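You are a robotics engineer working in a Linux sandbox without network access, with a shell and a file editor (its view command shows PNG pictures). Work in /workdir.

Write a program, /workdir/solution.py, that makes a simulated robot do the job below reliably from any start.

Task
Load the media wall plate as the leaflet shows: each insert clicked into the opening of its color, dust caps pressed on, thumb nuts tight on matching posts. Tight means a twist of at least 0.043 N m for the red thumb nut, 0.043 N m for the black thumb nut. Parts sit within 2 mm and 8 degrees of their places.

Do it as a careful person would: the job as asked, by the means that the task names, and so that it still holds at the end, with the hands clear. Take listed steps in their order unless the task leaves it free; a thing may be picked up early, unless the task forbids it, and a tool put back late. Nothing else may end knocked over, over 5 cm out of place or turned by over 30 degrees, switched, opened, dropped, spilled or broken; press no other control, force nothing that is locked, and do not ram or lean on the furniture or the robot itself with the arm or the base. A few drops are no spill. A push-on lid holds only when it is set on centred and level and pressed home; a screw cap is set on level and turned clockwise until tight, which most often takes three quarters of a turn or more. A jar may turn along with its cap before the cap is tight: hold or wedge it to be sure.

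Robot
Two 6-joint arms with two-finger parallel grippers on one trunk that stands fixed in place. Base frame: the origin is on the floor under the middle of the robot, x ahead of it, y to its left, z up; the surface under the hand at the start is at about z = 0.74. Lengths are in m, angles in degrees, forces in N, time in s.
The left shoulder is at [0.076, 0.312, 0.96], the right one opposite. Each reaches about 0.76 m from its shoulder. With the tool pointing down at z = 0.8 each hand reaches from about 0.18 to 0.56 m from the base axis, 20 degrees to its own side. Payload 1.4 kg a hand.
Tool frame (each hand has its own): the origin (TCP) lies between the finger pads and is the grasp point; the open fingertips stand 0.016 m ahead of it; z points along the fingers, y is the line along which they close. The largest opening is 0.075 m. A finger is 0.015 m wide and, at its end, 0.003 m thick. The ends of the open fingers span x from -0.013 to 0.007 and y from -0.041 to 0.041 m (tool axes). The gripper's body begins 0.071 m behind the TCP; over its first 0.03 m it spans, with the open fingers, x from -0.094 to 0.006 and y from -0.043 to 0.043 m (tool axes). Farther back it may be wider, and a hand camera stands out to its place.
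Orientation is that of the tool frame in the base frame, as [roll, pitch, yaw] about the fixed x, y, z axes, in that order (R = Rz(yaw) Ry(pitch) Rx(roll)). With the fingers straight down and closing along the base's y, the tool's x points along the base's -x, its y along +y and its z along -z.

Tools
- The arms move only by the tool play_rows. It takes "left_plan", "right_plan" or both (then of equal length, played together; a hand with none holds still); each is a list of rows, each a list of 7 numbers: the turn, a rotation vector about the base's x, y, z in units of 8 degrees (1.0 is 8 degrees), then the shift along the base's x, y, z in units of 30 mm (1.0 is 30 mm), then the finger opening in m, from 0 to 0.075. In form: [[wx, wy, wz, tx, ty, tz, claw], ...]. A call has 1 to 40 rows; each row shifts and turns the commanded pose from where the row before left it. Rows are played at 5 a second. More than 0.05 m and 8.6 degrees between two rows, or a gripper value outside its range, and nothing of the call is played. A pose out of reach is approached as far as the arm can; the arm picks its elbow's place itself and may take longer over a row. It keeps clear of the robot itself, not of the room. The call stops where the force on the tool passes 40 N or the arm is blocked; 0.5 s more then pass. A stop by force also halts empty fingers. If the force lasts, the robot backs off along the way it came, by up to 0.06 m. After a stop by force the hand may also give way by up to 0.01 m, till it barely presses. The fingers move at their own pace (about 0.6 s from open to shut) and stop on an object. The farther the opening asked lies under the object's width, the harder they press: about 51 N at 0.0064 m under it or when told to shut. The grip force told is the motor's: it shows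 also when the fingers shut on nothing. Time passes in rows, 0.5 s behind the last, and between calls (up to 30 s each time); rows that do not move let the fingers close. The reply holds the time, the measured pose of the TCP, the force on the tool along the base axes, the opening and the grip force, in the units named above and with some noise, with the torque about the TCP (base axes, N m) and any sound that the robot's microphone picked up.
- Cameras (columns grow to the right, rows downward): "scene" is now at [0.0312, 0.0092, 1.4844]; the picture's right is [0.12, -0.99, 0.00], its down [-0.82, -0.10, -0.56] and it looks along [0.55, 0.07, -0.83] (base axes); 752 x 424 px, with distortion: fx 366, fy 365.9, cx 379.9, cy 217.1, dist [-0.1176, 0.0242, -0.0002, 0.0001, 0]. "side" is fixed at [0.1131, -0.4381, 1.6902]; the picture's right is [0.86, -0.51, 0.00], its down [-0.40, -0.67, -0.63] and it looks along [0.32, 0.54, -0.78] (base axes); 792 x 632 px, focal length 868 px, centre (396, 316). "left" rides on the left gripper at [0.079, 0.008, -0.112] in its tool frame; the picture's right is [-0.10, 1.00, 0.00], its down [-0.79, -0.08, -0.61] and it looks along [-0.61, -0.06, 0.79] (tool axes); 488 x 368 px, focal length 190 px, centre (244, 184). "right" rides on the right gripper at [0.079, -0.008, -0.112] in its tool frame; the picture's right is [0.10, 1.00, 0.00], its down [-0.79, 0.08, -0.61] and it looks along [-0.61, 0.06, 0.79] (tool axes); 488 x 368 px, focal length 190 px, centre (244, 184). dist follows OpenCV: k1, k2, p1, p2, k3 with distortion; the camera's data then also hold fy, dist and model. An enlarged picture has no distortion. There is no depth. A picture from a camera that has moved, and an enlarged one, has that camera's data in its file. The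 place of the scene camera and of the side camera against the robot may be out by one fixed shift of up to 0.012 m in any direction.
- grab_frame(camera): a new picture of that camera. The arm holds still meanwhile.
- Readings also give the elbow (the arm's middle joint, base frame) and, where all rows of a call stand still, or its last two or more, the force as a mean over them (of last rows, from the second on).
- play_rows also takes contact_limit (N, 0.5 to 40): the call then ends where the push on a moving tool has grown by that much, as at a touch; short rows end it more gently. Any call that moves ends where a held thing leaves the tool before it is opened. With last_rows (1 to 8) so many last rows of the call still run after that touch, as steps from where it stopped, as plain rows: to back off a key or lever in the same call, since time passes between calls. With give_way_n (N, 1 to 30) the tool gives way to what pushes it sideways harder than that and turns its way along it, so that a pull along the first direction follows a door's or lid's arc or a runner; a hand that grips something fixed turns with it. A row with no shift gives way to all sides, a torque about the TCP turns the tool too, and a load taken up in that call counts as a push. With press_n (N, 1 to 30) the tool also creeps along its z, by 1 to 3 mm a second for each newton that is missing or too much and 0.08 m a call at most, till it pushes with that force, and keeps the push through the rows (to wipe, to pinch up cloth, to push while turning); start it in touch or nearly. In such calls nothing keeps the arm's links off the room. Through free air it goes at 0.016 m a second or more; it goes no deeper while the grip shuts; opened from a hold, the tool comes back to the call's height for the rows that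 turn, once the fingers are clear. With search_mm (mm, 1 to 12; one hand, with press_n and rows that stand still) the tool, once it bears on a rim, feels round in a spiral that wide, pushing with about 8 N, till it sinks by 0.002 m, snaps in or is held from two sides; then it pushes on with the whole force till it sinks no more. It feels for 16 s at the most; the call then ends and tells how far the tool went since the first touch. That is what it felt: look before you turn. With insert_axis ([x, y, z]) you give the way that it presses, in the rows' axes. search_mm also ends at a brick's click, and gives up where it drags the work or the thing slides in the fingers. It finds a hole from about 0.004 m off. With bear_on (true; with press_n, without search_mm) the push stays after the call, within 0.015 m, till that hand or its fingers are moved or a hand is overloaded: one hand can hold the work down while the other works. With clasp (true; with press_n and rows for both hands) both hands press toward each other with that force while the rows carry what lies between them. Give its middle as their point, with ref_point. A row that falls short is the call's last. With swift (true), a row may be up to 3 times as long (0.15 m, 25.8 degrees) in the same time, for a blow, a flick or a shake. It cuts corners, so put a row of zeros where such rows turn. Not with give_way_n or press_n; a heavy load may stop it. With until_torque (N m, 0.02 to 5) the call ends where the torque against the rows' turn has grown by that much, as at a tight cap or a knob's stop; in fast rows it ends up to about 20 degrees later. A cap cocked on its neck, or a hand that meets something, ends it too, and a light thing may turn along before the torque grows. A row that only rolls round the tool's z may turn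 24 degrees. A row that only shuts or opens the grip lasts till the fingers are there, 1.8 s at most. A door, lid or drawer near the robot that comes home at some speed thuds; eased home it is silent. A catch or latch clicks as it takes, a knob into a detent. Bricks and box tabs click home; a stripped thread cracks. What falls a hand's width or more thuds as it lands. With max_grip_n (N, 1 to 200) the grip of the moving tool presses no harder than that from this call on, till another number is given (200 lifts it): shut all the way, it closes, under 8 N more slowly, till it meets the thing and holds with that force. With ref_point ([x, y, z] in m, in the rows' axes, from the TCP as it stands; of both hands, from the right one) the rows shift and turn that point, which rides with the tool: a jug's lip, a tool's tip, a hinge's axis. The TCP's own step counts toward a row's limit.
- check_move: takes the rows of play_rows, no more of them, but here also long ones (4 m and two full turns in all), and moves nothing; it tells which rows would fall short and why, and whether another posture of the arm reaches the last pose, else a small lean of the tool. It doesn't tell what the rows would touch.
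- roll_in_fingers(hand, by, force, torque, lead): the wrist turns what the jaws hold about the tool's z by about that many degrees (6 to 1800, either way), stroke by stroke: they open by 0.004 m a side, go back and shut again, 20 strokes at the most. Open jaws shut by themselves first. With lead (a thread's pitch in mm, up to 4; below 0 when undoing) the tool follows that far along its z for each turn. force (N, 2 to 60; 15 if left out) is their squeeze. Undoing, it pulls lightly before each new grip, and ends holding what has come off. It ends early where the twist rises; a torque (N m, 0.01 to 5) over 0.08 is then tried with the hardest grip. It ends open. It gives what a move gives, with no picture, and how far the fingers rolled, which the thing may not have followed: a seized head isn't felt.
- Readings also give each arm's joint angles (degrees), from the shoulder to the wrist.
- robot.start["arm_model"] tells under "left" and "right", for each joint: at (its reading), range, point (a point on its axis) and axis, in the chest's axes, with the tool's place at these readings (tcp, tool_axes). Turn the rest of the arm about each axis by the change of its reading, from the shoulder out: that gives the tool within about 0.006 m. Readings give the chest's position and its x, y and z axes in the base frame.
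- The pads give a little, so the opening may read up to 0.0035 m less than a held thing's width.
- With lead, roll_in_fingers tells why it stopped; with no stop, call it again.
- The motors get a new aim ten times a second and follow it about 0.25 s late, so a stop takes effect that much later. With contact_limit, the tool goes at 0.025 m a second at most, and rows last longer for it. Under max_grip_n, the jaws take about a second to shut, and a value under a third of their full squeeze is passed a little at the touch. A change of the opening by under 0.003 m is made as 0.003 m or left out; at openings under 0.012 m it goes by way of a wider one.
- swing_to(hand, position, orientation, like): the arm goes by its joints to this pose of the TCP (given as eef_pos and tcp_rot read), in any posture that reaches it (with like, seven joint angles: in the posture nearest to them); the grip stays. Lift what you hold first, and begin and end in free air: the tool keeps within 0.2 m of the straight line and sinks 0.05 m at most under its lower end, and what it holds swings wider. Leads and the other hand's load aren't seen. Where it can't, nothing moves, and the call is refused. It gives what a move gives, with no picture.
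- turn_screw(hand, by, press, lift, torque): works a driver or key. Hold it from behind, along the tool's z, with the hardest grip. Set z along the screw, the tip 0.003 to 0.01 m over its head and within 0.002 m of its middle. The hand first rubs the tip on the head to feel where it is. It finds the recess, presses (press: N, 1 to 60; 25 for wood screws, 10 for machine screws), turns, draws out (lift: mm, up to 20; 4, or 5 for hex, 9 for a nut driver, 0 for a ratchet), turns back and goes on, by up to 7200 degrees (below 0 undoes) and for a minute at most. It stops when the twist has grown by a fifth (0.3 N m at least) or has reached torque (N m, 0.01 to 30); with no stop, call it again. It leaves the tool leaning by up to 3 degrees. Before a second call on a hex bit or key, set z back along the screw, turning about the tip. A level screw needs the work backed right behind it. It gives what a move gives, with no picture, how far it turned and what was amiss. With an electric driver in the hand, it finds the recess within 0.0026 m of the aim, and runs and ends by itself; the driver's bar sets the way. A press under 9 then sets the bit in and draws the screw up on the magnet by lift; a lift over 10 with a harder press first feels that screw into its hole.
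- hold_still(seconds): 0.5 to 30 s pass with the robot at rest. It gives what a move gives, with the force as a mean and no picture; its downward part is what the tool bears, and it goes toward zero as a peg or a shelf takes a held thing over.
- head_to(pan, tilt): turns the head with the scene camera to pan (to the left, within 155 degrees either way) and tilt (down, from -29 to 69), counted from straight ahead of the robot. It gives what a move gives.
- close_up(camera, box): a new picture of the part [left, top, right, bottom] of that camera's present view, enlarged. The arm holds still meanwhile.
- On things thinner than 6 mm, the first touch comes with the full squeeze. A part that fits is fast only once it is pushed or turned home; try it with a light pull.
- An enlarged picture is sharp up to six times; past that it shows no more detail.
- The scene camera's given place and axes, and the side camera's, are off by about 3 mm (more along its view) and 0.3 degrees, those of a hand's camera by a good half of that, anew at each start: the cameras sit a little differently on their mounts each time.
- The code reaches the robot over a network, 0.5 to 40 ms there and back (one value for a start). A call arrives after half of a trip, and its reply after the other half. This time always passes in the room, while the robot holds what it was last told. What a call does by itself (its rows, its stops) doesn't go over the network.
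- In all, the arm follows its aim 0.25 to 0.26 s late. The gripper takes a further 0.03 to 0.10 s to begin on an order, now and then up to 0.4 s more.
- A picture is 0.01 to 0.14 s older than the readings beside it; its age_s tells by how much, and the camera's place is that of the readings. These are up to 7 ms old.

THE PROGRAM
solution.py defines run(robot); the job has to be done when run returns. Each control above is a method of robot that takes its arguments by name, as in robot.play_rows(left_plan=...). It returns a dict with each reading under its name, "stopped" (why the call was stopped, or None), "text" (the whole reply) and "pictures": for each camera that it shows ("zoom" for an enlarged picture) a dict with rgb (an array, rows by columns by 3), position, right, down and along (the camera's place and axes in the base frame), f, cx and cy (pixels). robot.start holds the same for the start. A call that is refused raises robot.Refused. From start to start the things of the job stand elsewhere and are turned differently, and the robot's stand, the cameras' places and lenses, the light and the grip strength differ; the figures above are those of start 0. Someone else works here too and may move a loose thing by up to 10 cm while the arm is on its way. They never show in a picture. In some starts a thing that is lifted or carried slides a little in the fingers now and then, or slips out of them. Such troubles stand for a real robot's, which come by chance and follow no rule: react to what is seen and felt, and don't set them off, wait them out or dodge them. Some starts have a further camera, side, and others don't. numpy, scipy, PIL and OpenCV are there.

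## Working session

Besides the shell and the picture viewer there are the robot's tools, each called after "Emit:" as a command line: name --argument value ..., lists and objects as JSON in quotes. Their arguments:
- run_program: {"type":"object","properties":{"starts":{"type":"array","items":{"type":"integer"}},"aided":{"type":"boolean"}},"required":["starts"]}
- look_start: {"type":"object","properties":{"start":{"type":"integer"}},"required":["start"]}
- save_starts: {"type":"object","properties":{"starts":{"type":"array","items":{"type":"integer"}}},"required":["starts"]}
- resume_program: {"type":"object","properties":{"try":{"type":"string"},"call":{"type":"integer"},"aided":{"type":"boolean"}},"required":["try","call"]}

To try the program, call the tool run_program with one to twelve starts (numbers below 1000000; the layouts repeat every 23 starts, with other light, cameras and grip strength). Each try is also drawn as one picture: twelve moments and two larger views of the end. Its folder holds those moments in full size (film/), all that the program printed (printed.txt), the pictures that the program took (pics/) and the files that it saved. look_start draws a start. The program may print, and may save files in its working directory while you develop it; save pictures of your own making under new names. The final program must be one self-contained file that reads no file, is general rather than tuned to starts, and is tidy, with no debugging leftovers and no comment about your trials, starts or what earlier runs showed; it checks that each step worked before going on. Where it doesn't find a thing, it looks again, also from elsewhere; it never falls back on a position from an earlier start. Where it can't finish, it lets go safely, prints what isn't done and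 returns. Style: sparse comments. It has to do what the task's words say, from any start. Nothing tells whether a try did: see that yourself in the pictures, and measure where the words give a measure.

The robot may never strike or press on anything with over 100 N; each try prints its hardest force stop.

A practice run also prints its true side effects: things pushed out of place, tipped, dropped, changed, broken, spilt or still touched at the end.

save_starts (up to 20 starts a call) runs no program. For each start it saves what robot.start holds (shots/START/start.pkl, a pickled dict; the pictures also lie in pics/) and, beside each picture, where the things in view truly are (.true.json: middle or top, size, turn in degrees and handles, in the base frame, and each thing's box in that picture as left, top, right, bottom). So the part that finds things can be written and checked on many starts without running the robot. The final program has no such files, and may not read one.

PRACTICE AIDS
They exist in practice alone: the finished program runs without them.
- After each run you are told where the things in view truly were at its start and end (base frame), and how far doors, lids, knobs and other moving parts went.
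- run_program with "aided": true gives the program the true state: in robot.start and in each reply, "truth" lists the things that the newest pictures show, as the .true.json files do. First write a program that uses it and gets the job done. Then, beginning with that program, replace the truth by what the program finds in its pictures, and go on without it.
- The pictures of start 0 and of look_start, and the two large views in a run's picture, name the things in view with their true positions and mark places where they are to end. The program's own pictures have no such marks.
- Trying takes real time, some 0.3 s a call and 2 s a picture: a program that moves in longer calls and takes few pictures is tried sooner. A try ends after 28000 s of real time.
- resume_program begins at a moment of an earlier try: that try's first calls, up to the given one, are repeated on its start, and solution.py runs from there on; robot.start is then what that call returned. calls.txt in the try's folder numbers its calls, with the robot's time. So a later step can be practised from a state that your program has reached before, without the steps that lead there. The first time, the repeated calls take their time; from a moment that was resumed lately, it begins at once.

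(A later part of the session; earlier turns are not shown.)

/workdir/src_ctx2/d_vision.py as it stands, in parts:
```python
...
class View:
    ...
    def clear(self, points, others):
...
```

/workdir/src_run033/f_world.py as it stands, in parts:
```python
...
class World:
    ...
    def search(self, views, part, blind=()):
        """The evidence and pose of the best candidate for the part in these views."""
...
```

```bash
cd /workdir && cat src/c_things.py && cat dev/dbg.py
```

```text
# ---------------------------------------------------------------- the things of the job

TABLE, BOARD_TOP, RACK_TOP, PLATE_TOP = 0.74, 0.752, 0.776, 0.78
OPENINGS = [(x, y) for y in (21, -21) for x in (-46, 0, 46)]
# The colour of each opening's label, relative to that of the plate.
LABELS = {'blue': (0.47, 0.69, 1.2), 'orange': (1.14, 0.83, 0.62), 'white': (1.14, 1.21, 1.4),
          'grey': (0.85, 0.91, 1.06), 'red': (1.1, 0.53, 0.57), 'black': (0.54, 0.57, 0.66)}


def holder_model():
    holes = [(rectangle(15.1, 16.7, 0, x, y), Z) for x, y in OPENINGS]
    labels = [(rectangle(22.1, 9.1, 0, x, np.sign(y) * 38.6), Z) for x, y in OPENINGS]
    sign = rectangle(120.2, 16.8, 70, y=-18.9) @ rot(X, 90).T
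    rails = [box(189.8, 29.9, -30.8, -6.2, y=y) for y in (-55, 55)]
    bevels = [Solid(rectangle(189.8, 29.9, -6.2, y=y), rectangle(187.4, 27.5, -5, y=y), edges='outline') for y in (-55, 55)]
    return Model([box(161.8, 114.2, -5, 0), *rails, *bevels, box(209.8, 159, -37.3, -30.8)], holes + labels + [(sign, -Y)], 0.003, 0.01)


def board_model():
    pockets = [(rectangle(15.9, 17.5, 24, x, 33), Z) for x in (-50, 0, 50)]
    return Model([box(160, 120, -12, 0), box(150, 40, 0, 24, y=33)], pockets, 0.003, 0.01)


def leaflet_model():
    lean = rot(X, 59)
    card = Solid(rectangle(420, 300, -3, y=150) @ lean.T, rectangle(420, 300, 0, y=150) @ lean.T)
    frames = [rectangle(400, 132, 0, 0, 207), rectangle(90, 68, 0, 150, 65)]
    return Model([card], [(frame @ lean.T, lean[:, 2]) for frame in frames], 0.006, 0.05)


def insert_model(paint, height, extras=(), outlines=(), width=16.6):
    nose = [box(14.5, 16.4, -7.5, 0, paint), Solid(rectangle(11.8, 13.4, -9), rectangle(14.5, 16.4, -7.5), paint)]
    return Model([box(width, 20.6, 0, height, paint), box(7.9, 21.5, 0.3, 9.2, paint), *nose, *extras], outlines)


def jack_model(paint):
    return insert_model(paint, 14, [box(3.5, 18, 14, 22, 'white', x=x) for x in (-5, 5)])


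def coupler_model():
    return insert_model('grey', 24, [box(5.4, 14.8, 24, 24.3, 'hole', edges=False)], [(rectangle(5.4, 14.8, 24.3), Z)])


def post_model(paint):
    return insert_model(paint, 14, [rod(10.2, -20, -9, 'brass'), rod(8.5, -21, -20, 'brass', 10.2),
                                    rod(5.8, 14, 24.7, 'brass'), rod(5.8, 24.7, 25.9, 'brass', 4.2)], width=16.8)


def coax_model():
    return insert_model('white', 13.1, [rod(9.2, -18.2, -9, 'brass'), rod(7.7, -19.2, -18.2, 'brass', 9.2),
                                        rod(9.2, 13.1, 24, 'brass'), rod(9.2, 24, 25, 'brass', 7.7)])


def cap_model():
    walls = [box(2.1, 23.2, 0, 8, 'white', x=x) for x in (-8.15, 8.15)] + [box(14.2, 2.1, 0, 8, 'white', y=y) for y in (-10.55, 10.55)]
    return Model([box(18.4, 23.2, 8, 10.9, 'white'), Solid(rectangle(18.4, 23.2, 10.9), rectangle(17.2, 22, 11.5), 'white'), *walls])


def nut_model(paint):
    body = [rod(13.7, 0, 0.8, paint, 14.9), rod(14.9, 0.8, 14.9, paint, edges='outline'), rod(16.1, 2.9, 14, paint, edges='outline')]
    ends = [rod(14.9, 14.9, 16, paint, 11.6, edges='outline'), rod(6.7, -0.3, 0, 'hole', edges=False)]
    return Model(body + ends, [(circle(6.7, -0.3), -Z)], 0.0007, 0.0013)


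NUT_MOUTH = Wire([circle(6.7, 0)[np.arange(-1, 20)]], 2)


def finger_outline(gap):
    tips = [[(4.5, s * (gap / 2 + t), 16.6) for t in (0.6, 2)] for s in (-1, 1)]
    backs = [[(7.6, s * (gap / 2 + t), z) for t, z in ((1.45, 12.6), (6.4, -15.3), (13.95, -33.4))] for s in (-1, 1)]
    return Wire([np.array(line) / 1000 for line in tips + backs])


# Sections of a finger: z, least x, most x and thickness in the tool frame (mm).
FINGER = np.array([(16.5, 1, 5.5, 2), (9, -8, 7, 3), (-15, -28, 7, 6.4), (-42, -58, 7, 17), (-52, -93, 7, 21), (-62, -94, 7, 25)])
HOUSING = [box(101, 88, -88, -62, x=-43.5, edges=False), box(60, 60, -200, -88, x=-44, edges=False),
           box(90, 24, -128, -108, x=30, edges=False), box(26, 40, -134, -106, x=86, edges=False)]
EYE, PAD = np.array([0.079, 0, -0.112]), np.array([0.002, 0, 0.012])
TRUNK = Model([box(360, 940, 740, 860, edges=False), box(260, 400, 860, 1500, edges=False)], spots=1)


@functools.lru_cache(None)
def hand_model(gap):
    """The gripper without its camera, for an opening in whole millimetres."""
    solids = []
    for s in (-1, 1):
        rings = [np.array([[a, gap / 2, z], [b, gap / 2, z], [b, gap / 2 + t, z], [a, gap / 2 + t, z]]) * [1e-3, s * 1e-3, 1e-3]
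                 for z, a, b, t in FINGER]
        solids += [Solid(u, v, edges=False) for u, v in zip(rings, rings[1:])]
    return Model(solids + HOUSING[:2], spots=1)


@functools.lru_cache(None)
def hand_points(shut, wide, fine=True):
    """Points over the room that the gripper takes between two openings (mm), and the margin that each needs."""
    points = []
    for z in (16.5, 13, 9, 4, -2, -8, -15, -24, -33, -42, -52, -62) if fine else FINGER[:, 0]:
        a, b, t = (np.interp(-z, -FINGER[:, 0], FINGER[:, i]) for i in (1, 2, 3))
        xs = np.linspace(a, b, 2 + fine * int((b - a) / (7 - 0.12 * z)))
        ys = np.linspace(wide / 2 + t, shut / 2, 3 if fine else 1)
        points += [(x / 1000, s * y / 1000, z / 1000) for x in xs for y in ys for s in (-1, 1)]
    for solid in HOUSING:
        points += itertools.product(*np.linspace(solid.points.min(0), solid.points.max(0), 3 if fine else 2).T)
    points = np.array(points)
    return points, 0.0005 + 0.032 * np.linalg.norm((points - [0.003, 0, 0.016]) * [1, 0, 1], axis=1)

import pickle, time, traceback
np.set_printoptions(precision=1, suppress=True, linewidth=220)
OUT = open('out.txt', 'w'); COUNT = [0]; SHOTS = []
def say(*a): print(*a, file=OUT, flush=True)
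def show(view, items, name, others=()):
    im = np.ascontiguousarray(view.rgb[..., ::-1]).copy()
    for model, T in items:
        for p in view.outline(model, T, others)[1]: cv2.circle(im, tuple(np.round(p * 8).astype(int)), 5, (0, 255, 0), -1, cv2.LINE_AA, 3)
    COUNT[0] += 1; cv2.putText(im, str(COUNT[0]), (3, 22), 0, 0.8, (0, 255, 255), 2); cv2.imwrite(f'v{COUNT[0]:03d}_{name}.jpg', im); OUT.write(f'#{COUNT[0]}')
    pickle.dump((cv2.imencode('.png', view.rgb)[1], view.f, view.centre, view.camera, view.white, [T for _, T in items], [T for _, T in others], state()), open(f'v{COUNT[0]:03d}.pkl', 'wb'))
JOB = []; CAP = 5000; STIR_LOOK = False
def state():
    w = JOB[0].world
    return dict(holder=w.holder, boards=list(w.boards), leaflet=w.leaflet, poses=[p.pose for p in w.parts], seated=[p.seated for p in w.parts], truth=TRUTH.get('last'), shift=TRUTH.get('shift'),
                arms=[(a.q, a.tool(), a.gap, a.part and w.parts.index(a.part), a.held) for a in JOB[0].arms])
def check_time(r):
    if r['t'] > CAP: raise RuntimeError('time cap')
    return r['t']
def extra(r):
    return [l[:150] for l in map(str.strip, r['text'].split('\n')) if l and 'stops so far' not in l[:14] and not l.startswith(('left', 'right', 'chest', 'head', 't:', 'truth', 'stops so far')) and not (l.startswith('played') and 'stop' not in l and 'short' not in l)]
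def desc(T):
    R = T[:3, :3]; yaw = np.degrees(np.arctan2(-R[0, 1], R[1, 1])); d = rot(Z, -yaw) @ R[:, 2]
    return '%d/%d/%d' % (round(yaw), round(np.degrees(np.arctan2(d[0], -d[2]))), round(np.degrees(np.arcsin(R[2, 1]))))
TRUTH = {}
def fresh_truth(job, camera='scene'):
    if 'truth' not in job.robot.start and not TRUTH.get('on'): return []
    return job.robot.grab_frame(camera=camera).get('truth', [])
def versus_truth(job, part, T, truth=None):
    ts = [t for t in (truth if truth is not None else TRUTH.get('last', [])) if t['name'] == part.name]
    if not ts or 'shift' not in TRUTH: return ''
    c = part.middle(T) - TRUTH['shift']; t = min(ts, key=lambda t: np.linalg.norm(c - t['centre']))
    return 'err %s tilt %.0f/%.0f' % (1000 * (c - t['centre']), between(T[:3, 2], Z), t['tilt'])
def truth_of(job, part):
    ts = [t for t in TRUTH.get('last', []) if t['name'] == part.name]
    if not ts or 'shift' not in TRUTH: return ''
    c = part.middle(job.world.seat(part)) - TRUTH['shift']; t = min(ts, key=lambda t: np.linalg.norm(c - t['centre']))
    return 'true %s tilt %.0f' % (1000 * (t['centre'] - c) @ job.world.holder[:3, :3], t['tilt'])
def log_survey(job):
    w = job.world; truth = fresh_truth(job); hs = [t for t in truth if 'holder' in t['name']]
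    if hs: TRUTH['shift'] = w.holder[:3, 3] - [*hs[0]['centre'][:2], .78]
    say('survey holder', 1000 * w.holder[:3, 3], 'boards', *[1000 * b[:2, 3] for b in w.boards], 'leaflet', w.leaflet is not None)
    for p in w.parts:
        e = '' if p.pose is None else versus_truth(job, p, p.pose, truth)
        if not p.seated and (p.pose is None or COUNT[0] == 0): say('    ', p.name, p.pose is not None and ('%s tilt %.0f' % (np.round(1000 * p.middle()), between(p.pose[:3, 2], Z)), e))
ONLY = None
def skip(job, part): return ONLY is not None and job.world.parts.index(part) not in ONLY
_zoom = zoom
def zoom(robot, *a):
    class Spy:
        def close_up(self, **k):
            r = robot.close_up(**k)
            if 'truth' in r: TRUTH['last'] = r['truth']
            return r
    return _zoom(Spy(), *a)
_run = run
def run(robot):
    t0 = time.time()
    try: _run(robot)
    except Exception: say(traceback.format_exc()); print(traceback.format_exc()[-300:])
    say('END', 'real %.0f' % (time.time() - t0), 'cpu %.0f' % time.process_time())
```

```bash
cd /workdir && sed -n "460,660p" runs/033_start76/out.txt | grep -v "stir\|  holder \|  sight " | cut -c1-200
```

```text
#208black thumb nut 1640
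   register 1 0.79 [-0.5 -0.1 -0.6  0.5 -3.3  1.9]
#209#210   inspect [97, 95, 89, 80, 65] 97 True [-0.1 -0.3  3.8  1.  -1.4 -0.1] err [-1.1 -1.3  0. ] tilt 0/0
   odds 30
   grasp left -31/50/0 w 16.1 spare 5 cost 0.12 exact 
#213   gripped [ 0.8 -2.9  0.2 -1.4 -2.4  0.1] gap 14.6 of 16.1 [-0.6  0.2  1.2]
#214   to -98/53/0 [517.8  83.7 801.9] True
#215   attempt 0.7 1677
#217   align [-3.3  1.1  0. ] over 0.8 [-1.9  2.3 -0.9] [-3.1 -0.   0.2] true [-3.3 -2.2 12.1] tilt 3
#219   align [-3.6  0.9  0. ] over 13.9 [-2.3  1.4 -2. ] [-1.  -0.3 -0.8] true [-1.8  1.  25.1] tilt 3
#220   align [-1.9  0.4  0. ] over 11.1 [-2.6  1.3 -2.9] [-0.1 -0.1 -0.8] true [-0.9  2.1 23.1] tilt 3
#221   align [ 2.7 -0.9  0. ] over 11.1 [-2.3  0.3 -2.6] [ 1.6 -0.4 -0.9] true [-0.6  7.2 23.1] tilt 3
#222   align [-1.  -0.4  0. ] over 15.1 [-3.2  0.8 -2. ] [-0.1 -0.5 -0.9] true [-0.3  5.3 27.1] tilt 4
#223   align [-0.1 -0.1  0. ] over 15.6 [-2.4  0.3 -2.4] [-2.4 -0.2 -0.4] true [-1.3  5.1 27.1] tilt 2
#224   align [ 2.6 -1.1  0. ] over 18.1 [-2.6 -0.1 -2.6] [-1.4 -0.2 -0.6] true [-0.9  9.2 30.1] tilt 3
#226   over seat [-5.2  1.4 -2.8  2.5  1.4 11.8] [-2.3  0.3  2.8] true [-1.2  4.1 12.1] tilt 5
#228   over seat [-5.8  1.1 -2.9  5.7  5.6 22.7] [-3.  -0.1  0.4] true [ 0.1  9.4 23.1] tilt 5
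   attempt -1.0 1783
#230   align [-5.2  3.1  0. ] over 12.7 [-2.9  0.3 -0.7] [-1.3 -0.1 -0.6] true [-1.3 -2.  24.1] tilt 2
#232   align [-7.1  0.7  0. ] over 1.7 [-3.7  2.1 -2.3] [-3.9 -0.4  0.6] true [ 0.4 -6.8 13.1] tilt 4
#233   align [1.1 0.3 0. ] over 26.8 [-0.5  0.4 -3.8] [-1.  -0.2 -0.1] true [ 1.1  9.5 38.1] tilt 1
#234   align [ 1.8 -1.   0. ] over 4.9 [-2.1  0.2 -4.4] [-3.4 -0.3  0.5] true [ 1.9  3.6 16.1] tilt 2
#235   align [-5.9  0.7  0. ] over 19.3 [-3.4  1.2 -3.6] [-2.3 -0.1 -0.1] true [ 2.3  0.6 31.1] tilt 5
#236   align [-0.9  0.5  0. ] over 13.6 [-2.9  0.8 -3.7] [ 0.4 -0.3 -0.9] true [ 1.9  3.6 25.1] tilt 5
#237   align [ 2.3 -1.6  0. ] over 21.4 [-1.2 -0.8 -4.1] [-1.6 -0.2 -0.4] true [ 3.2  8.8 33.1] tilt 3
#239   over seat [-2.3  3.1 -3.9  5.9 -0.7 12. ] [-3.2 -0.   4.5] true [ 4.   2.8 12.1] tilt 4
#241   over seat [-2.7  2.7 -4.5  6.9  2.4 17.6] [-3.3 -0.1 -0.1] true [ 4.6  6.  17.1] tilt 4
   attempt 2.4 1893
#243   align [ 0.8 -0.8  0. ] over 12.1 [-0.9  0.5 -1.5] [-1.  -0.5 -0.8] true [-0.5  6.2 23.1] tilt 2
#245   align [-0.6  0.3  0. ] over 13.8 [-1.6  0.9 -2.9] [ 0.5 -0.1 -0.2] true [-2.3  5.  25.1] tilt 3
#246   align [-3.1  0.4  0. ] over 18.7 [-2.1  0.9 -3.9] [-2.4 -0.5 -0.5] true [-2.2  4.  30.1] tilt 3
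#247   align [ 4.1 -0.8  0. ] over 6.8 [-2.2  1.  -5.1] [-3.3 -0.3  0.1] true [-1.6  7.1 18.1] tilt 3
#248   align [0.2 0.1 0. ] over 19.5 [-1.5  0.5 -4.8] [ 0.1 -0.1 -0.8] true [-1.7  8.1 31.1] tilt 2
#249   align [ 3. -1.  0.] over 21.9 [-0.2 -0.6 -5. ] [-2.4 -0.6 -0.6] true [-2.2 11.1 33.1] tilt 2
#250   align [-1.5  0.7  0. ] over 15.8 [-1.9  0.2 -4.2] [ 0.2  0.1 -0.8] true [-2.3  5.  27.1] tilt 3
#252   over seat [-2.2  1.6 -4.3 -0.5  2.1 12.4] [ 0.3 -0.3  2.1] true [-2.   3.  12.1] tilt 4
#254   over seat [-4.4 -0.1 -4.5  4.   5.5 22.4] [-3.2 -0.2  0.3] true [-1.7  8.1 22.1] tilt 4
   attempt -2.8 1996
#256   align [1.3 1.5 0. ] over 0.9 [ 0.6  4.4 -1.5] [-2.7 -0.4  0.4] true [ 0.2  1.3 12.1] tilt 3
#258   align [ 3.  -0.4  0. ] over 19.7 [-0.7  2.5 -3.2] [-0.7 -0.3 -0.5] true [ 2.1  9.6 31.1] tilt 4
#259   align [ 4.2 -0.8  0. ] over 10.8 [-1.8  3.1 -4.5] [-2.8 -0.1  0.3] true [ 2.4  7.7 22.1] tilt 4
#260   align [-1.1  0.6  0. ] over 13.2 [-1.1  2.6 -4.7] [ 0.3 -0.1 -0.7] true [ 2.1  2.6 24.1] tilt 3
#261   align [-1.3  0.3  0. ] over 16.3 [-1.1  2.1 -4.7] [ 0.1  0.  -0.8] true [ 1.9  3.6 27.1] tilt 3
#262   align [-2.   0.2  0. ] over 17.3 [-1.2  1.9 -4.7] [-1.1 -0.1 -0.8] true [ 3.1  2.7 28.1] tilt 3
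#263   align [-1.6  0.2  0. ] over 17.4 [-1.1  1.8 -4.5] [-0.4 -0.3 -1.1] true [ 2.9  3.7 28.1] tilt 3
#265   over seat [-1.   5.7 -5.   1.4 -3.7 13.5] [-0.8 -0.3  2.2] true [ 2.5 -0.4 12.1] tilt 4
#267   over seat [-1.5  4.7 -5.4  6.3  2.1 22.4] [-3.5 -0.6  0.1] true [ 2.6  5.7 22.1] tilt 5
   attempt 1.4 2110
#269   align [-1.7  0.2  0. ] over 5.1 [-2.1 -1.3 -3.5] [-3.4 -0.8  0.6] true [-0.9  2.1 15.1] tilt 1
#271   align [-0.2  0.1  0. ] over 40.6 [ 1.  -0.5 -3.7] [-3.3 -0.5 -0. ] true [-1.5 13.2 52.1] tilt 2
#272   align [-3.5 -0.6  0. ] over 29.7 [-0.2 -0.2 -4.7] [ 3.4  0.4 -0.4] true [-0.6  7.2 41.1] tilt 1
#273   align [-1.7 -0.8  0. ] over 20.7 [-0.6 -0.1 -4.9] [ 0.8  0.4 -0.8] true [-0.5  6.2 32.1] tilt 1
#274   align [-1.9 -0.6  0. ] over 20.3 [-1.3  0.3 -4.8] [ 2.1  0.3 -0.9] true [-0.3  5.3 31.1] tilt 1
#275   align [-2.3  0.2  0. ] over 16.5 [-0.9 -0.1 -5.1] [ 2.2  0.1 -0.8] true [-1.2  4.1 28.1] tilt 1
#276   align [-2.   0.1  0. ] over 19.3 [-0.8  0.2 -5. ] [ 2.4 -0.1 -0.8] true [-1.3  5.1 31.1] tilt 1
#278   TROUBLE it is not where it should be 
      > stopped in row 6 (left hand): the force on the tool passed its limit at 48 N (the readings are from after the stop); the commanded pose is now the mea
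   RECOVERY FAILED ^^^^^^^^^^^^^^^^^^^^^^^^^^^^^^^^^^^^^^
  File "solution.py", line 812, in play
    raise Trouble(self.reply['stopped'])
<run_path>.Trouble: stopped in row 6 (left hand): the force on the tool passed its limit at 48 N (the readings are from after the stop); the commanded pose is now the measured one
black thumb nut 2232
survey holder [478.3  20.5 780. ] boards [ 552.1 -160.6] [535.7 351.2] leaflet True
   register 0 0.69 [-0.  -0.3 -0.1 -0.5 -0.6  1.6]
#279   register 1 0.65 [-0.  -0.1  0.1 -4.2  0.5  0.8]
#280#281   inspect [72, 71, 68, 65, 63] 72 True [-0.5  0.6  0.8  1.3 -1.  -0.8] err [ 0.2 -0.8 -0.7] tilt 1/0
   odds 27
   grasp right 43/40/0 w 16.1 spare 5 cost 0.12 exact 
#284   gripped [-0.3  0.9 -0.1  2.7  1.6  0.6] gap 15.2 of 16.1 [0.1 0.1 1.2]
#285   to -17/39/0 [481.5 -29.9 801.9] True
#286   attempt 0.7 2297
#288   align [-0.7 -1.2  0. ] over 4.0 [-0.8  0.7 -0. ] [-0.2 -0.5  0.8] true [-0.5  0.1 16.1] tilt 2
#290   align [-1.5 -1.2  0. ] over 2.1 [-0.8  0.8 -0.5] [0.2 0.6 0.5] true [-0.1 -1.3 13.1] tilt 2
#291   align [0.1 1.5 0. ] over 2.8 [-0.6  1.   0.8] [ 1.   1.3 -0.4] true [-1.8  1.9 14.1] tilt 2
#292   align [-0.3 -0.5  0. ] over 3.3 [-0.7  0.5  0.5] [ 1.3  1.1 -0.6] true [-0.5  0.1 15.1] tilt 2
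#294   over seat [-0.9  0.4  0.4  0.6 -0.2 10.6] [-0.4  0.1  1.9] true [ 0.4 -0.4 11.1] tilt 2
#296   over seat [ 0.5 -0.7  0.5  0.5  0.3  6.3] [-1.1 -0.9  0.2] true [-0.5  0.1  6.1] tilt 0
black thumb nut 2345
   strokes right 85/25/0 -20/25/0 [ 0.4  1.4  0.9  1.2  1.1  0.9 -0.5 -1.6 -1.2 -1.3 -1.  -0.9]
#300   nut 90 [ 0.1 -0.2  0.1 -0.5  0.4  6. ] true [-0.5  0.1  6.1] tilt 0
#301   stroke 18 [5.] gap 14.8 [ 0.4 -1.  -0. ] [-2.   0.7  0.7] 2385
   stroke 18 [5.] gap 14.0 [ 0.  -0.3  0.7] [-1.9  0.4  1. ] 2399
   stroke 18 [3.] gap 14.6 [-0.9 -0.1 -0.4] [-1.   0.3  0.3] 2413
   stroke 18 [1.] gap 14.8 [-0.1 -0.1  0.6] [-1.2  0.2  1. ] 2427
#302   nut 93 [ 0.  -0.2 -0.  -0.5  0.3  4.8] true [-0.5  0.1  5.1] tilt 0
#303   stroke 18 [6.] gap 14.0 [0.5 0.3 0.1] [-1.2  0.3  1.2] 2445
   stroke 18 [3.] gap 14.6 [ 0.7 -0.   0.7] [-1.1  0.2  1.3] 2459
   stroke 18 [6.] gap 14.8 [-0.4 -0.6 -0.2] [-1.6  0.4  0.3] 2473
   stroke 18 [6.] gap 14.0 [0.2 0.7 0.6] [-0.8 -0.1  1.1] 2487
#304   nut 75 [-0.1 -0.   0.1 -0.1  0.3  3.7] true [-0.5  0.1  4.1] tilt 0
#305   stroke 18 [3.] gap 14.6 [ 0.  -0.3  0.4] [-1.   0.5  1.2] 2504
   stroke 18 [2.] gap 14.8 [-0.1  0.  -0.9] [-1.3  0.2  0.1] 2518
   stroke 18 [5.] gap 14.0 [-0.1  0.2  0.6] [-1.3  0.5  0.9] 2532
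   stroke 18 [5.] gap 14.6 [-0.6  0.1 -0.5] [-1.4  0.2  0. ] 2546
```

```bash
cd /workdir && cat > dev/unconv.py <<'EOF'
import glob, re, sys, numpy as np
n = 0
for f in sorted(glob.glob(f'runs/{sys.argv[1]}_start*/out.txt')):
    run, part, to = [], '', ''
    for line in open(f):
        line = re.sub(r'^(#\d+)+', '', line)
        if re.match(r'[a-z]+ [a-z ]+ \d+$', line.strip()) and not line.startswith(' '): part = line.strip()
        if line.startswith('   to '): to = line.split()[1]
        m = re.match(r'\s+align \[(.*?)\] over (\S+)', line)
        if m: run.append((np.linalg.norm([float(x) for x in m[1].split()]), float(m[2])))
        elif 'over seat' in line or 'TROUBLE' in line:
            if run:
                n += 1
                if len(run) >= 7 and (run[-1][0] > 1.2 or abs(run[-1][1] - 4) > 4): print(f[5:16], part, to, np.round(run[-1], 1), line.strip()[:90])
            run = []
print(n)
EOF
python3 dev/unconv.py '03[23]'
```

```text
032_start47 black thumb nut 1427 -35/50/0 [1.3 5.3] over seat [-4.3 -2.1 -0.7 -2.6  0.4 12. ] [-1.4 -0.8  3.3] true [-1.9 -4.7 12.1] tilt 4
032_start50 black thumb nut 1791 -48/49/1 [5.2 0.4] over seat [ 3.5 -1.9  1.9 -0.1  5.2 12.6] [-0.3 -0.   3.4] true [-5.8  0.2 13.1] tilt 4
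032_start50 black thumb nut 1791 -48/49/1 [3.7 1.6] over seat [ 3.5 -2.3  2.9 -2.1  4.7 12.6] [-0.9  0.5  3.9] true [-5.7 -0.8 12.1] tilt 5
032_start50 black thumb nut 1791 -48/49/1 [3.5 2.6] over seat [ 0.6 -1.5  2.6 -1.4 -1.6 12.1] [-0.7 -0.2  3.9] true [ 0.4 -2.4 12.1] tilt 2
032_start51 black thumb nut 1674 -10/48/0 [1.9 2.5] over seat [ 0.1  1.9  0.3 -2.2 -0.7 12.4] [-1.5 -1.1  3.8] true [ 1.2 -2.1 12.1] tilt 1
032_start53 red speaker post 472 -7/62/1 [2.2 5. ] over seat [-2.3  0.9  0.2  1.5  1.6  8.4] [-1.9 -1.4  4.5] true [ 2.1 -3.9  9.6] tilt 2
032_start53 red speaker post 472 -7/62/1 [3.7 5.3] over seat [-2.2  0.5  0.4  2.   1.3  8.3] [-2.1 -1.1  4.8] true [ 3.  -3.8  9.6] tilt 1
032_start53 red speaker post 472 -7/62/1 [1.7 4.8] over seat [-4.6  1.5  1.   1.8  0.6  8.2] [-1.9 -2.   3.3] true [ 1.9 -3.   9.6] tilt 2
032_start53 red speaker post 472 -7/62/1 [3.5 7.8] over seat [-2.7  1.4  0.3  2.3  0.6  8.4] [-1.8 -1.4  3.9] true [ 3.  -3.8  9.6] tilt 2
032_start56 black thumb nut 1724 -19/48/0 [1.8 3.2] over seat [-0.1  1.6  1.6 -0.4 -1.  11.2] [-0.1 -0.7  1.5] true [-0.4 -0.9 11.1] tilt 2
033_start58 red thumb nut 1386 -89/-40/-1 [ 0.6 -2.1] over seat [-0.4  2.9  0.5  0.  -0.1  9.9] [-1.3 -0.1  0.4] true [ 0.5 -0.2  9.1] tilt 1
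033_start58 black thumb nut 1941 31/18/0 [1.2 3.7] over seat [-1.2 -3.5  0.8 -0.4 -0.  10.8] [0.1 0.2 5.9] true [ 1.4 -2.2 12.1] tilt 1
033_start60 black thumb nut 1881 -42/49/0 [3.1 0.6] over seat [ 1.2  1.8  3.7  1.8 -0.9 11.7] [-0.3 -0.2  1.9] true [ 1.9 -1.6 12.1] tilt 2
033_start61 black thumb nut 1577 -30/47/1 [3.4 4.9] over seat [-4.  -2.9 -1.2  1.3 -1.2 12.4] [-2.3 -2.9  2.1] true [ 1.  -1.9 12.1] tilt 5
033_start61 black thumb nut 1577 -30/47/1 [2.  6.8] over seat [-3.1 -2.  -3.1  2.   0.8 11.4] [-2.3 -1.8  0.7] true [ 1.   0.1 11.1] tilt 4
033_start61 black thumb nut 1577 -30/47/1 [5.1 9.8] over seat [-3.5 -4.4 -1.9  1.6 -4.  13.1] [-2.3 -2.4  3. ] true [ 1.  -4.9 13.1] tilt 5
033_start61 black thumb nut 1577 -30/47/1 [2.3 6. ] over seat [-4.9 -1.9 -0.8  2.   0.5 11.3] [-1.6 -1.4  1.4] true [ 1.   0.1 11.1] tilt 6
033_start61 black thumb nut 1577 -30/47/1 [3.  3.8] over seat [-4.9 -0.9 -2.5  0.8 -1.1 12.1] [-1.2 -1.2  1. ] true [ 0.  -0.9 12.1] tilt 5
033_start61 black thumb nut 1577 -30/47/1 [2.3 4.1] over seat [-2.9 -4.1 -2.   1.1 -0.2 11.5] [-1.7 -1.9  0.2] true [ 0.  -0.9 11.1] tilt 5
033_start76 black thumb nut 1640 -98/53/0 [ 2.8 18.1] over seat [-5.2  1.4 -2.8  2.5  1.4 11.8] [-2.3  0.3  2.8] true [-1.2  4.1 12.1] tilt 5
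033_start76 black thumb nut 1640 -98/53/0 [ 2.8 21.4] over seat [-2.3  3.1 -3.9  5.9 -0.7 12. ] [-3.2 -0.   4.5] true [ 4.   2.8 12.1] tilt 4
033_start76 black thumb nut 1640 -98/53/0 [ 1.7 15.8] over seat [-2.2  1.6 -4.3 -0.5  2.1 12.4] [ 0.3 -0.3  2.1] true [-2.   3.  12.1] tilt 4
033_start76 black thumb nut 1640 -98/53/0 [ 1.6 17.4] over seat [-1.   5.7 -5.   1.4 -3.7 13.5] [-0.8 -0.3  2.2] true [ 2.5 -0.4 12.1] tilt 4
033_start76 black thumb nut 1640 -98/53/0 [ 2.  19.3] TROUBLE it is not where it should be
384
```

```bash
cd /workdir && grep -n "thumb nut\|TROUBLE\|over seat\|  to \|grasp \|  nut " runs/033_start61/out.txt | sed -n '/thumb nut [0-9]/,$p' | cut -c1-170 | head -70
```

```text
396:red thumb nut 1121
400:   grasp right 0/40/0 w 16.1 spare 5 cost 0.12 exact 
406:#186   to -15/40/0 [567.5 -19.1 801.9] True
417:#193   over seat [-0.3  0.2 -0.  -0.1 -0.   9.4] [0.4 0.1 1.1] true [-0.  -0.9  9.1] tilt 2
421:#195   over seat [-0.5 -1.3 -0.1  0.7 -0.2  6.3] [-1.  -1.4 -1. ] true [-0.   0.1  6.1] tilt 0
422:red thumb nut 1195
428:#199   nut 80 [ 0.   0.2 -0.1 -0.2  0.2  6.3] true [-0.   0.1  6.1] tilt 0
434:#201   nut 71 [ 0.2  0.4 -0.1  0.1  0.1  5.4] true [-0.   0.1  5.1] tilt 0
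440:#203   nut 77 [ 0.2  0.2 -0.  -0.2  0.3  4.1] true [-0.   0.1  4.1] tilt 0
446:#205   nut 74 [ 0.1  0.3 -0.1 -0.   0.1  3.1] true [-0.   0.1  3.1] tilt 0
452:#207   nut 83 [ 0.4  0.2 -0.1 -0.1  0.2  2. ] true [-0.   0.1  2.1] tilt 0
458:#209   nut 83 [ 0.2  0.2 -0.  -0.   0.1  1.2] true [-0.   0.1  1.1] tilt 0
464:#211   nut 74 [ 0.2  0.3 -0.  -0.   0.2  0.4] true [-0.   0.1  0.1] tilt 0
467:#213   nut 75 [ 0.1  0.2 -0.  -0.1  0.2  0.3] true [-0.   0.1  0.1] tilt 0
468:#214black thumb nut 1577
472:   grasp right 59/50/0 w 16.1 spare 5 cost 0.12 exact 
478:#220   to -30/47/1 [525.5 -19.1 801.9] True
499:#232   over seat [-4.  -2.9 -1.2  1.3 -1.2 12.4] [-2.3 -2.9  2.1] true [ 1.  -1.9 12.1] tilt 5
505:#234   over seat [-3.8 -3.  -1.1 -1.1  2.6 12.4] [-1.8 -2.2  0. ] true [-2.   2.1 12.1] tilt 5
525:#245   over seat [-3.1 -2.  -3.1  2.   0.8 11.4] [-2.3 -1.8  0.7] true [ 1.   0.1 11.1] tilt 4
529:#247   over seat [-1.8 -3.3 -3.1  0.2  1.   9.4] [-2.1 -2.4 -0.1] true [-1.   0.1  9.1] tilt 4
549:#258   over seat [-3.5 -4.4 -1.9  1.6 -4.  13.1] [-2.3 -2.4  3. ] true [ 1.  -4.9 13.1] tilt 5
556:#260   over seat [-3.3 -4.8 -1.8 -1.  -0.2 21.6] [-2.4 -3.1 -0.3] true [-2.  -0.9 21.1] tilt 6
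576:#271   over seat [-4.9 -1.9 -0.8  2.   0.5 11.3] [-1.6 -1.4  1.4] true [ 1.   0.1 11.1] tilt 6
581:#273   over seat [-6.2 -2.1 -0.7  0.2  0.7  9.4] [-2.1 -2.3 -0.3] true [0.  1.1 9.1] tilt 6
601:#284   over seat [-4.9 -0.9 -2.5  0.8 -1.1 12.1] [-1.2 -1.2  1. ] true [ 0.  -0.9 12.1] tilt 5
605:#286   over seat [-2.5 -2.8 -2.6  0.1  0.8  9.6] [-2.3 -2.4 -0.3] true [0.  0.1 9.1] tilt 4
625:#297   over seat [-2.9 -4.1 -2.   1.1 -0.2 11.5] [-1.7 -1.9  0.2] true [ 0.  -0.9 11.1] tilt 5
629:#299   over seat [-3.9 -4.  -2.4  0.2  0.9 10.2] [-2.2 -2.  -0.3] true [-1.   1.1 10.1] tilt 6
639:#305   over seat [-3.6 -2.8 -1.6 -2.1 -1.5 12.3] [-1.7 -2.1  2.3] true [-3.  -1.9 12.1] tilt 5
646:#307   over seat [-3.6 -2.4 -1.6 -5.8  2.3 18.9] [-2.5 -2.5 -0.1] true [-6.   2.1 19.1] tilt 5
647:   TROUBLE it did not go in 
649:black thumb nut 2199
655:   grasp right -31/40/0 w 16.1 spare 5 cost 0.17 exact 
661:#314   to 150/-53/0 [525.2 -19.1 801.9] True
674:#322   over seat [ 1.3 -2.8  0.4  0.1  1.3  6.9] [-0.2 -0.8  1.5] true [ 1.1 -1.8 11.1] tilt 2
675:black thumb nut 2300
681:#326   nut -52 [ 0.1  0.   0.   0.1 -0.1 -1.1] true [ 13.   24.2 -13.9] tilt 180
682:#327   TROUBLE it is not on its post 
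683:black thumb nut 2338
688:   grasp right 60/60/0 w 16.1 spare 3 cost 2.18 exact 
694:#333   to 119/-30/0 [390.   0. 748.] False
696:black thumb nut 2398
699:   grasp right 122/40/0 w 16.1 spare 5 cost 0.17 exact 
705:#338   to 150/-52/0 [525.2 -19.1 801.9] True
716:#345   over seat [ 0.  -2.6 -0.2 -0.3  0.9  7. ] [-0.5 -0.8  0.8] true [ 1.1 -1.8 12.1] tilt 3
717:black thumb nut 2455
723:#349   nut 90 [ 0.   0.  -0.1 -0.5 -0.1  6.3] true [0.1 0.2 6.1] tilt 0
729:#351   nut 87 [ 0.6 -0.1 -0.  -0.3  0.1  5.5] true [0.1 0.2 5.1] tilt 0
735:#353   nut 84 [-0.1  0.  -0.1 -0.4 -0.1  4.3] true [0.1 0.2 4.1] tilt 0
741:#355   nut 87 [ 0.6 -0.2 -0.  -0.2  0.1  3.3] true [0.1 0.2 3.1] tilt 0
747:#357   nut 85 [-0.1 -0.  -0.  -0.2 -0.   2.4] true [0.1 0.2 2.1] tilt 0
753:#359   nut 76 [ 0.2 -0.  -0.  -0.   0.1  1.4] true [0.1 0.2 1.1] tilt 0
759:#361   nut 87 [-0.1  0.  -0.  -0.1 -0.1  0.4] true [0.1 0.2 0.1] tilt 0
763:#363   nut 89 [-0.1  0.  -0.  -0.1 -0.1  0.6] true [0.1 0.2 0.1] tilt 0
```

```bash
cd /workdir && cat > dev/steep.py <<'EOF'
import glob, re, sys, numpy as np
for f in sorted(glob.glob(f'runs/{sys.argv[1]}_start*/out.txt')):
    part, to, rows = '', '', []
    def flush():
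        if rows and 'nut' in part and int(to.split('/')[1]) < int(sys.argv[2]): print(f[5:16], part, to, ' '.join(rows))
        rows.clear()
    for line in open(f):
        line = re.sub(r'^(#\d+)+', '', line)
        if re.match(r'[a-z]+ [a-z ]+ \d+$', line.strip()) and not line.startswith(' '): flush(); part = line.strip()
        if line.startswith('   to '): to = line.split()[1]
        m = re.match(r'\s+over seat \[(.*?)\].*true \[(.*?)\]', line)
        if m: rows.append('%s/%s' % (m[1].split()[-1], m[2].split()[-1]))
    flush()
EOF
python3 dev/steep.py '0[23][0239]' 15; sed -n 661,683p runs/033_start61/out.txt | cut -c1-170
```

```text
023_start12 red thumb nut 708 152/-38/-1 12.6/12.1 11.3/11.1 12.6/12.1 6.5/6.1
023_start17 red thumb nut 450 139/-39/0 11.4/11.1 6.8/6.1
023_start8/ red thumb nut 994 95/-40/0 11.8/11.1 7.7/6.1
029_start12 red thumb nut 329 152/-39/0 11.2/11.1 6.8/6.1
029_start7/ red thumb nut 365 -143/-40/1 11.4/11.1 7.1/6.1
032_start49 black thumb nut 1804 -90/-40/0 7./8.1
032_start57 black thumb nut 1714 -93/-40/0 6.1/6.1
033_start58 red thumb nut 1386 -89/-40/-1 9.9/9.1 6.9/6.1
033_start59 black thumb nut 1790 -85/-52/0 9.3/12.1 4.3/6.1
033_start61 black thumb nut 2199 150/-53/0 6.9/11.1
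033_start61 black thumb nut 2398 150/-52/0 7./12.1
033_start63 red thumb nut 1061 -86/-41/0 9.5/9.1 6.8/6.1
#314   to 150/-53/0 [525.2 -19.1 801.9] True
   holder 0.58 [ 0.3  0.2 -0.1 -1.4 -1.1  1.7]
#315   attempt 0.7 2265
   holder 0.57 [ 0.4  0.1  0.2 -0.6  1.3 -0.4]
#316   sight 0.61 61 odds 163 [-0.2 -1.  -0.5 -2.1  0.2  3. ] depth 3.7
#317   align [ 0.6 -1.1  0. ] over 2.9 [ 1. -1.  0.] [-0.5 -0.6  0.6] true [ 0.1  0.2 17.1] tilt 4
   holder 0.59 [ 0.1 -0.1 -0.   0.7 -0.1  2.3]
#318   sight 0.71 65 odds 185 [ 0.3 -0.6  0.3 -1.  -0.3  2. ] depth 2.2
#319   align [-0.3  0.4  0. ] over -1.7 [ 0.2 -3.1 -0.1] [ 0.8  0.7 -1.2] true [ 0.1 -1.8 14.1] tilt 2
   holder 0.57 [ 0.   0.   0.  -0.3  0.6 -0.4]
#320   align [-0.3  0.1  0. ] over 4.8 [ 0.3 -2.9  0.4] [ 0.7  1.6 -1.1] true [-0.9  0.2 20.1] tilt 2
   holder 0.59 [-0.1  0.3  0.  -0.5 -0.4 -2.1]
#321   sight 0.71 65 odds 198 [-0.   0.2 -0.1 -0.6  0.   1. ] depth 1.1
#322   over seat [ 1.3 -2.8  0.4  0.1  1.3  6.9] [-0.2 -0.8  1.5] true [ 1.1 -1.8 11.1] tilt 2
black thumb nut 2300
   strokes right 80/25/0 -20/25/0 [ 0.4  1.6  0.7  1.2  1.   1.  -0.5 -1.7 -1.2 -1.  -1.2 -0.8]
   holder 0.56 [ 0.3  0.1  0.2 -1.2  1.8 -0.6]
#323   holder 0.49 [ 0.2 -0.1 -0.  -0.7  1.2  2.3]
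#324   holder 0.57 [-0.2  0.  -0.3  0.6 -1.9 -0.1]
#325   holder 0.56 [ 0.1  0.2 -0.3  0.5 -2.3  0.2]
#326   nut -52 [ 0.1  0.   0.   0.1 -0.1 -1.1] true [ 13.   24.2 -13.9] tilt 180
#327   TROUBLE it is not on its post 
black thumb nut 2338
```

```bash
cd /workdir && cat > dev/steep2.py <<'EOF'
import glob, re, sys, numpy as np
for f in sorted(glob.glob(f'runs/{sys.argv[1]}_start*/out.txt')):
    part, to, rows = '', '', []
    def flush():
        if rows and 'nut' in part and to and int(sys.argv[2]) < int(to.split('/')[1]) < int(sys.argv[3]) and any('/' in r for r in rows): print(f[5:16], to, ' '.join(rows[:16]))
        rows.clear()
    for line in open(f):
        line = re.sub(r'^(#\d+)+', '', line)
        if re.match(r'[a-z]+ [a-z ]+ \d+$', line.strip()) and not line.startswith(' '): flush(); part = line.strip()
        if line.startswith('   to '): to = line.split()[1]
        if 'gripped' in line: rows.append('G')
        m = re.search(r'depth (\S+)', line)
        if m: rows.append('d' + m[1])
        m = re.match(r'\s+over seat \[(.*?)\].*true \[(.*?)\]', line)
        if m: rows.append('%s/%s' % (m[1].split()[-1], m[2].split()[-1]))
    flush()
EOF
python3 dev/steep2.py '0[23][0239]' -90 15; echo;  python3 dev/steep2.py '03[23]' 15 44 | head -20
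```

```text
023_start12 152/-38/-1 d0.8 d0.8 d1.0 G d-2.0 d-2.7 d-0.6 d-0.4 12.6/12.1 d0.1 11.3/11.1 d-0.4 d-0.1 12.6/12.1 d0.1 6.5/6.1
023_start17 139/-39/0 d-1.0 d-1.0 d-0.8 G d-0.5 d-1.3 d-1.1 11.4/11.1 d-0.6 6.8/6.1
023_start8/ 95/-40/0 d-0.0 d-0.1 d-0.4 G d2.6 d-0.5 d-0.3 d0.0 11.8/11.1 d0.2 7.7/6.1
029_start12 152/-39/0 d0.4 d0.7 d0.9 G d-0.6 d-1.9 d-1.0 d-0.7 11.2/11.1 d-0.3 6.8/6.1
029_start7/ -143/-40/1 d3.8 d1.9 d1.8 G d0.5 d-2.1 d-1.5 d-0.6 11.4/11.1 d-0.6 7.1/6.1
032_start49 -90/-40/0 d4.8 d3.1 d2.4 G d1.2 d1.5 d1.6 7./8.1
032_start57 -93/-40/0 d0.3 d0.7 d-0.6 G d0.8 d-0.1 d-0.4 d-0.4 6.1/6.1
033_start58 -89/-40/-1 d0.2 d0.6 d0.5 G d-1.0 d-1.9 d-1.7 d-1.1 9.9/9.1 d-0.1 6.9/6.1
033_start59 -85/-52/0 d-0.4 d-0.1 d0.4 G d1.0 d1.3 d0.2 d0.4 9.3/12.1 d-2.6 4.3/6.1
033_start61 150/-53/0 d-0.8 d-0.2 d0.1 G d3.3 d3.7 d2.2 d1.1 6.9/11.1
033_start61 150/-52/0 d1.1 d1.7 d1.8 G d2.2 d2.8 d2.8 d1.6 7./12.1
033_start63 -86/-41/0 d0.3 d-0.6 d-0.3 G d-0.9 d-2.6 d-1.9 d-1.1 9.5/9.1 d-0.7 6.8/6.1

032_start50 -33/40/0 d1.1 d0.3 d0.6 G d-0.6 d0.0 d0.3 11./11.1 d0.2 6./6.1
032_start52 -60/43/0 d-0.7 d-0.0 d-0.2 G d-2.8 d-1.1 d-0.2 11.3/12.1 d-0.5 6.2/6.1
032_start52 -15/39/0 d1.5 d1.4 d1.3 G d0.1 d-0.5 d-0.7 d-0.4 6.4/6.1
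032_start56 -4/39/0 d0.3 d-0.7 d-0.4 G d1.3 d0.9 d0.3 d0.6 11.2/11.1 d0.2 6.3/6.1
032_start57 -18/40/0 d4.3 d2.8 d2.3 G d0.3 d0.3 d-0.1 d0.1 11.2/11.1 d0.1 6.2/6.1
033_start58 31/18/0 d1.0 d-0.5 d-1.1 G d0.4 d-0.1 d-0.3 d0.1 10.8/12.1 d5.9 4.7/7.1
033_start60 -12/28/0 d0.1 d-0.9 d-0.4 G d-1.7 d-1.2 d-0.8 d0.1 6.3/6.1
033_start61 -15/40/0 d-0.5 d-0.1 d-0.0 G d-0.4 d0.3 d0.3 d0.9 9.4/9.1 d-0.0 6.3/6.1
033_start64 -19/40/0 d1.4 d1.2 d0.3 G d-0.6 d-2.0 d-1.4 d-0.5 7.4/7.1
033_start65 -7/39/0 d-3.1 d-2.1 d-1.3 G d-1.4 d-1.0 d-0.2 d-0.7 10.9/11.1 d-0.3 6.5/6.1
033_start76 -17/39/0 d0.8 d0.1 d-0.1 G d-1.5 d-1.1 d-0.8 d-0.2 10.6/11.1 d0.3 6.3/6.1
```

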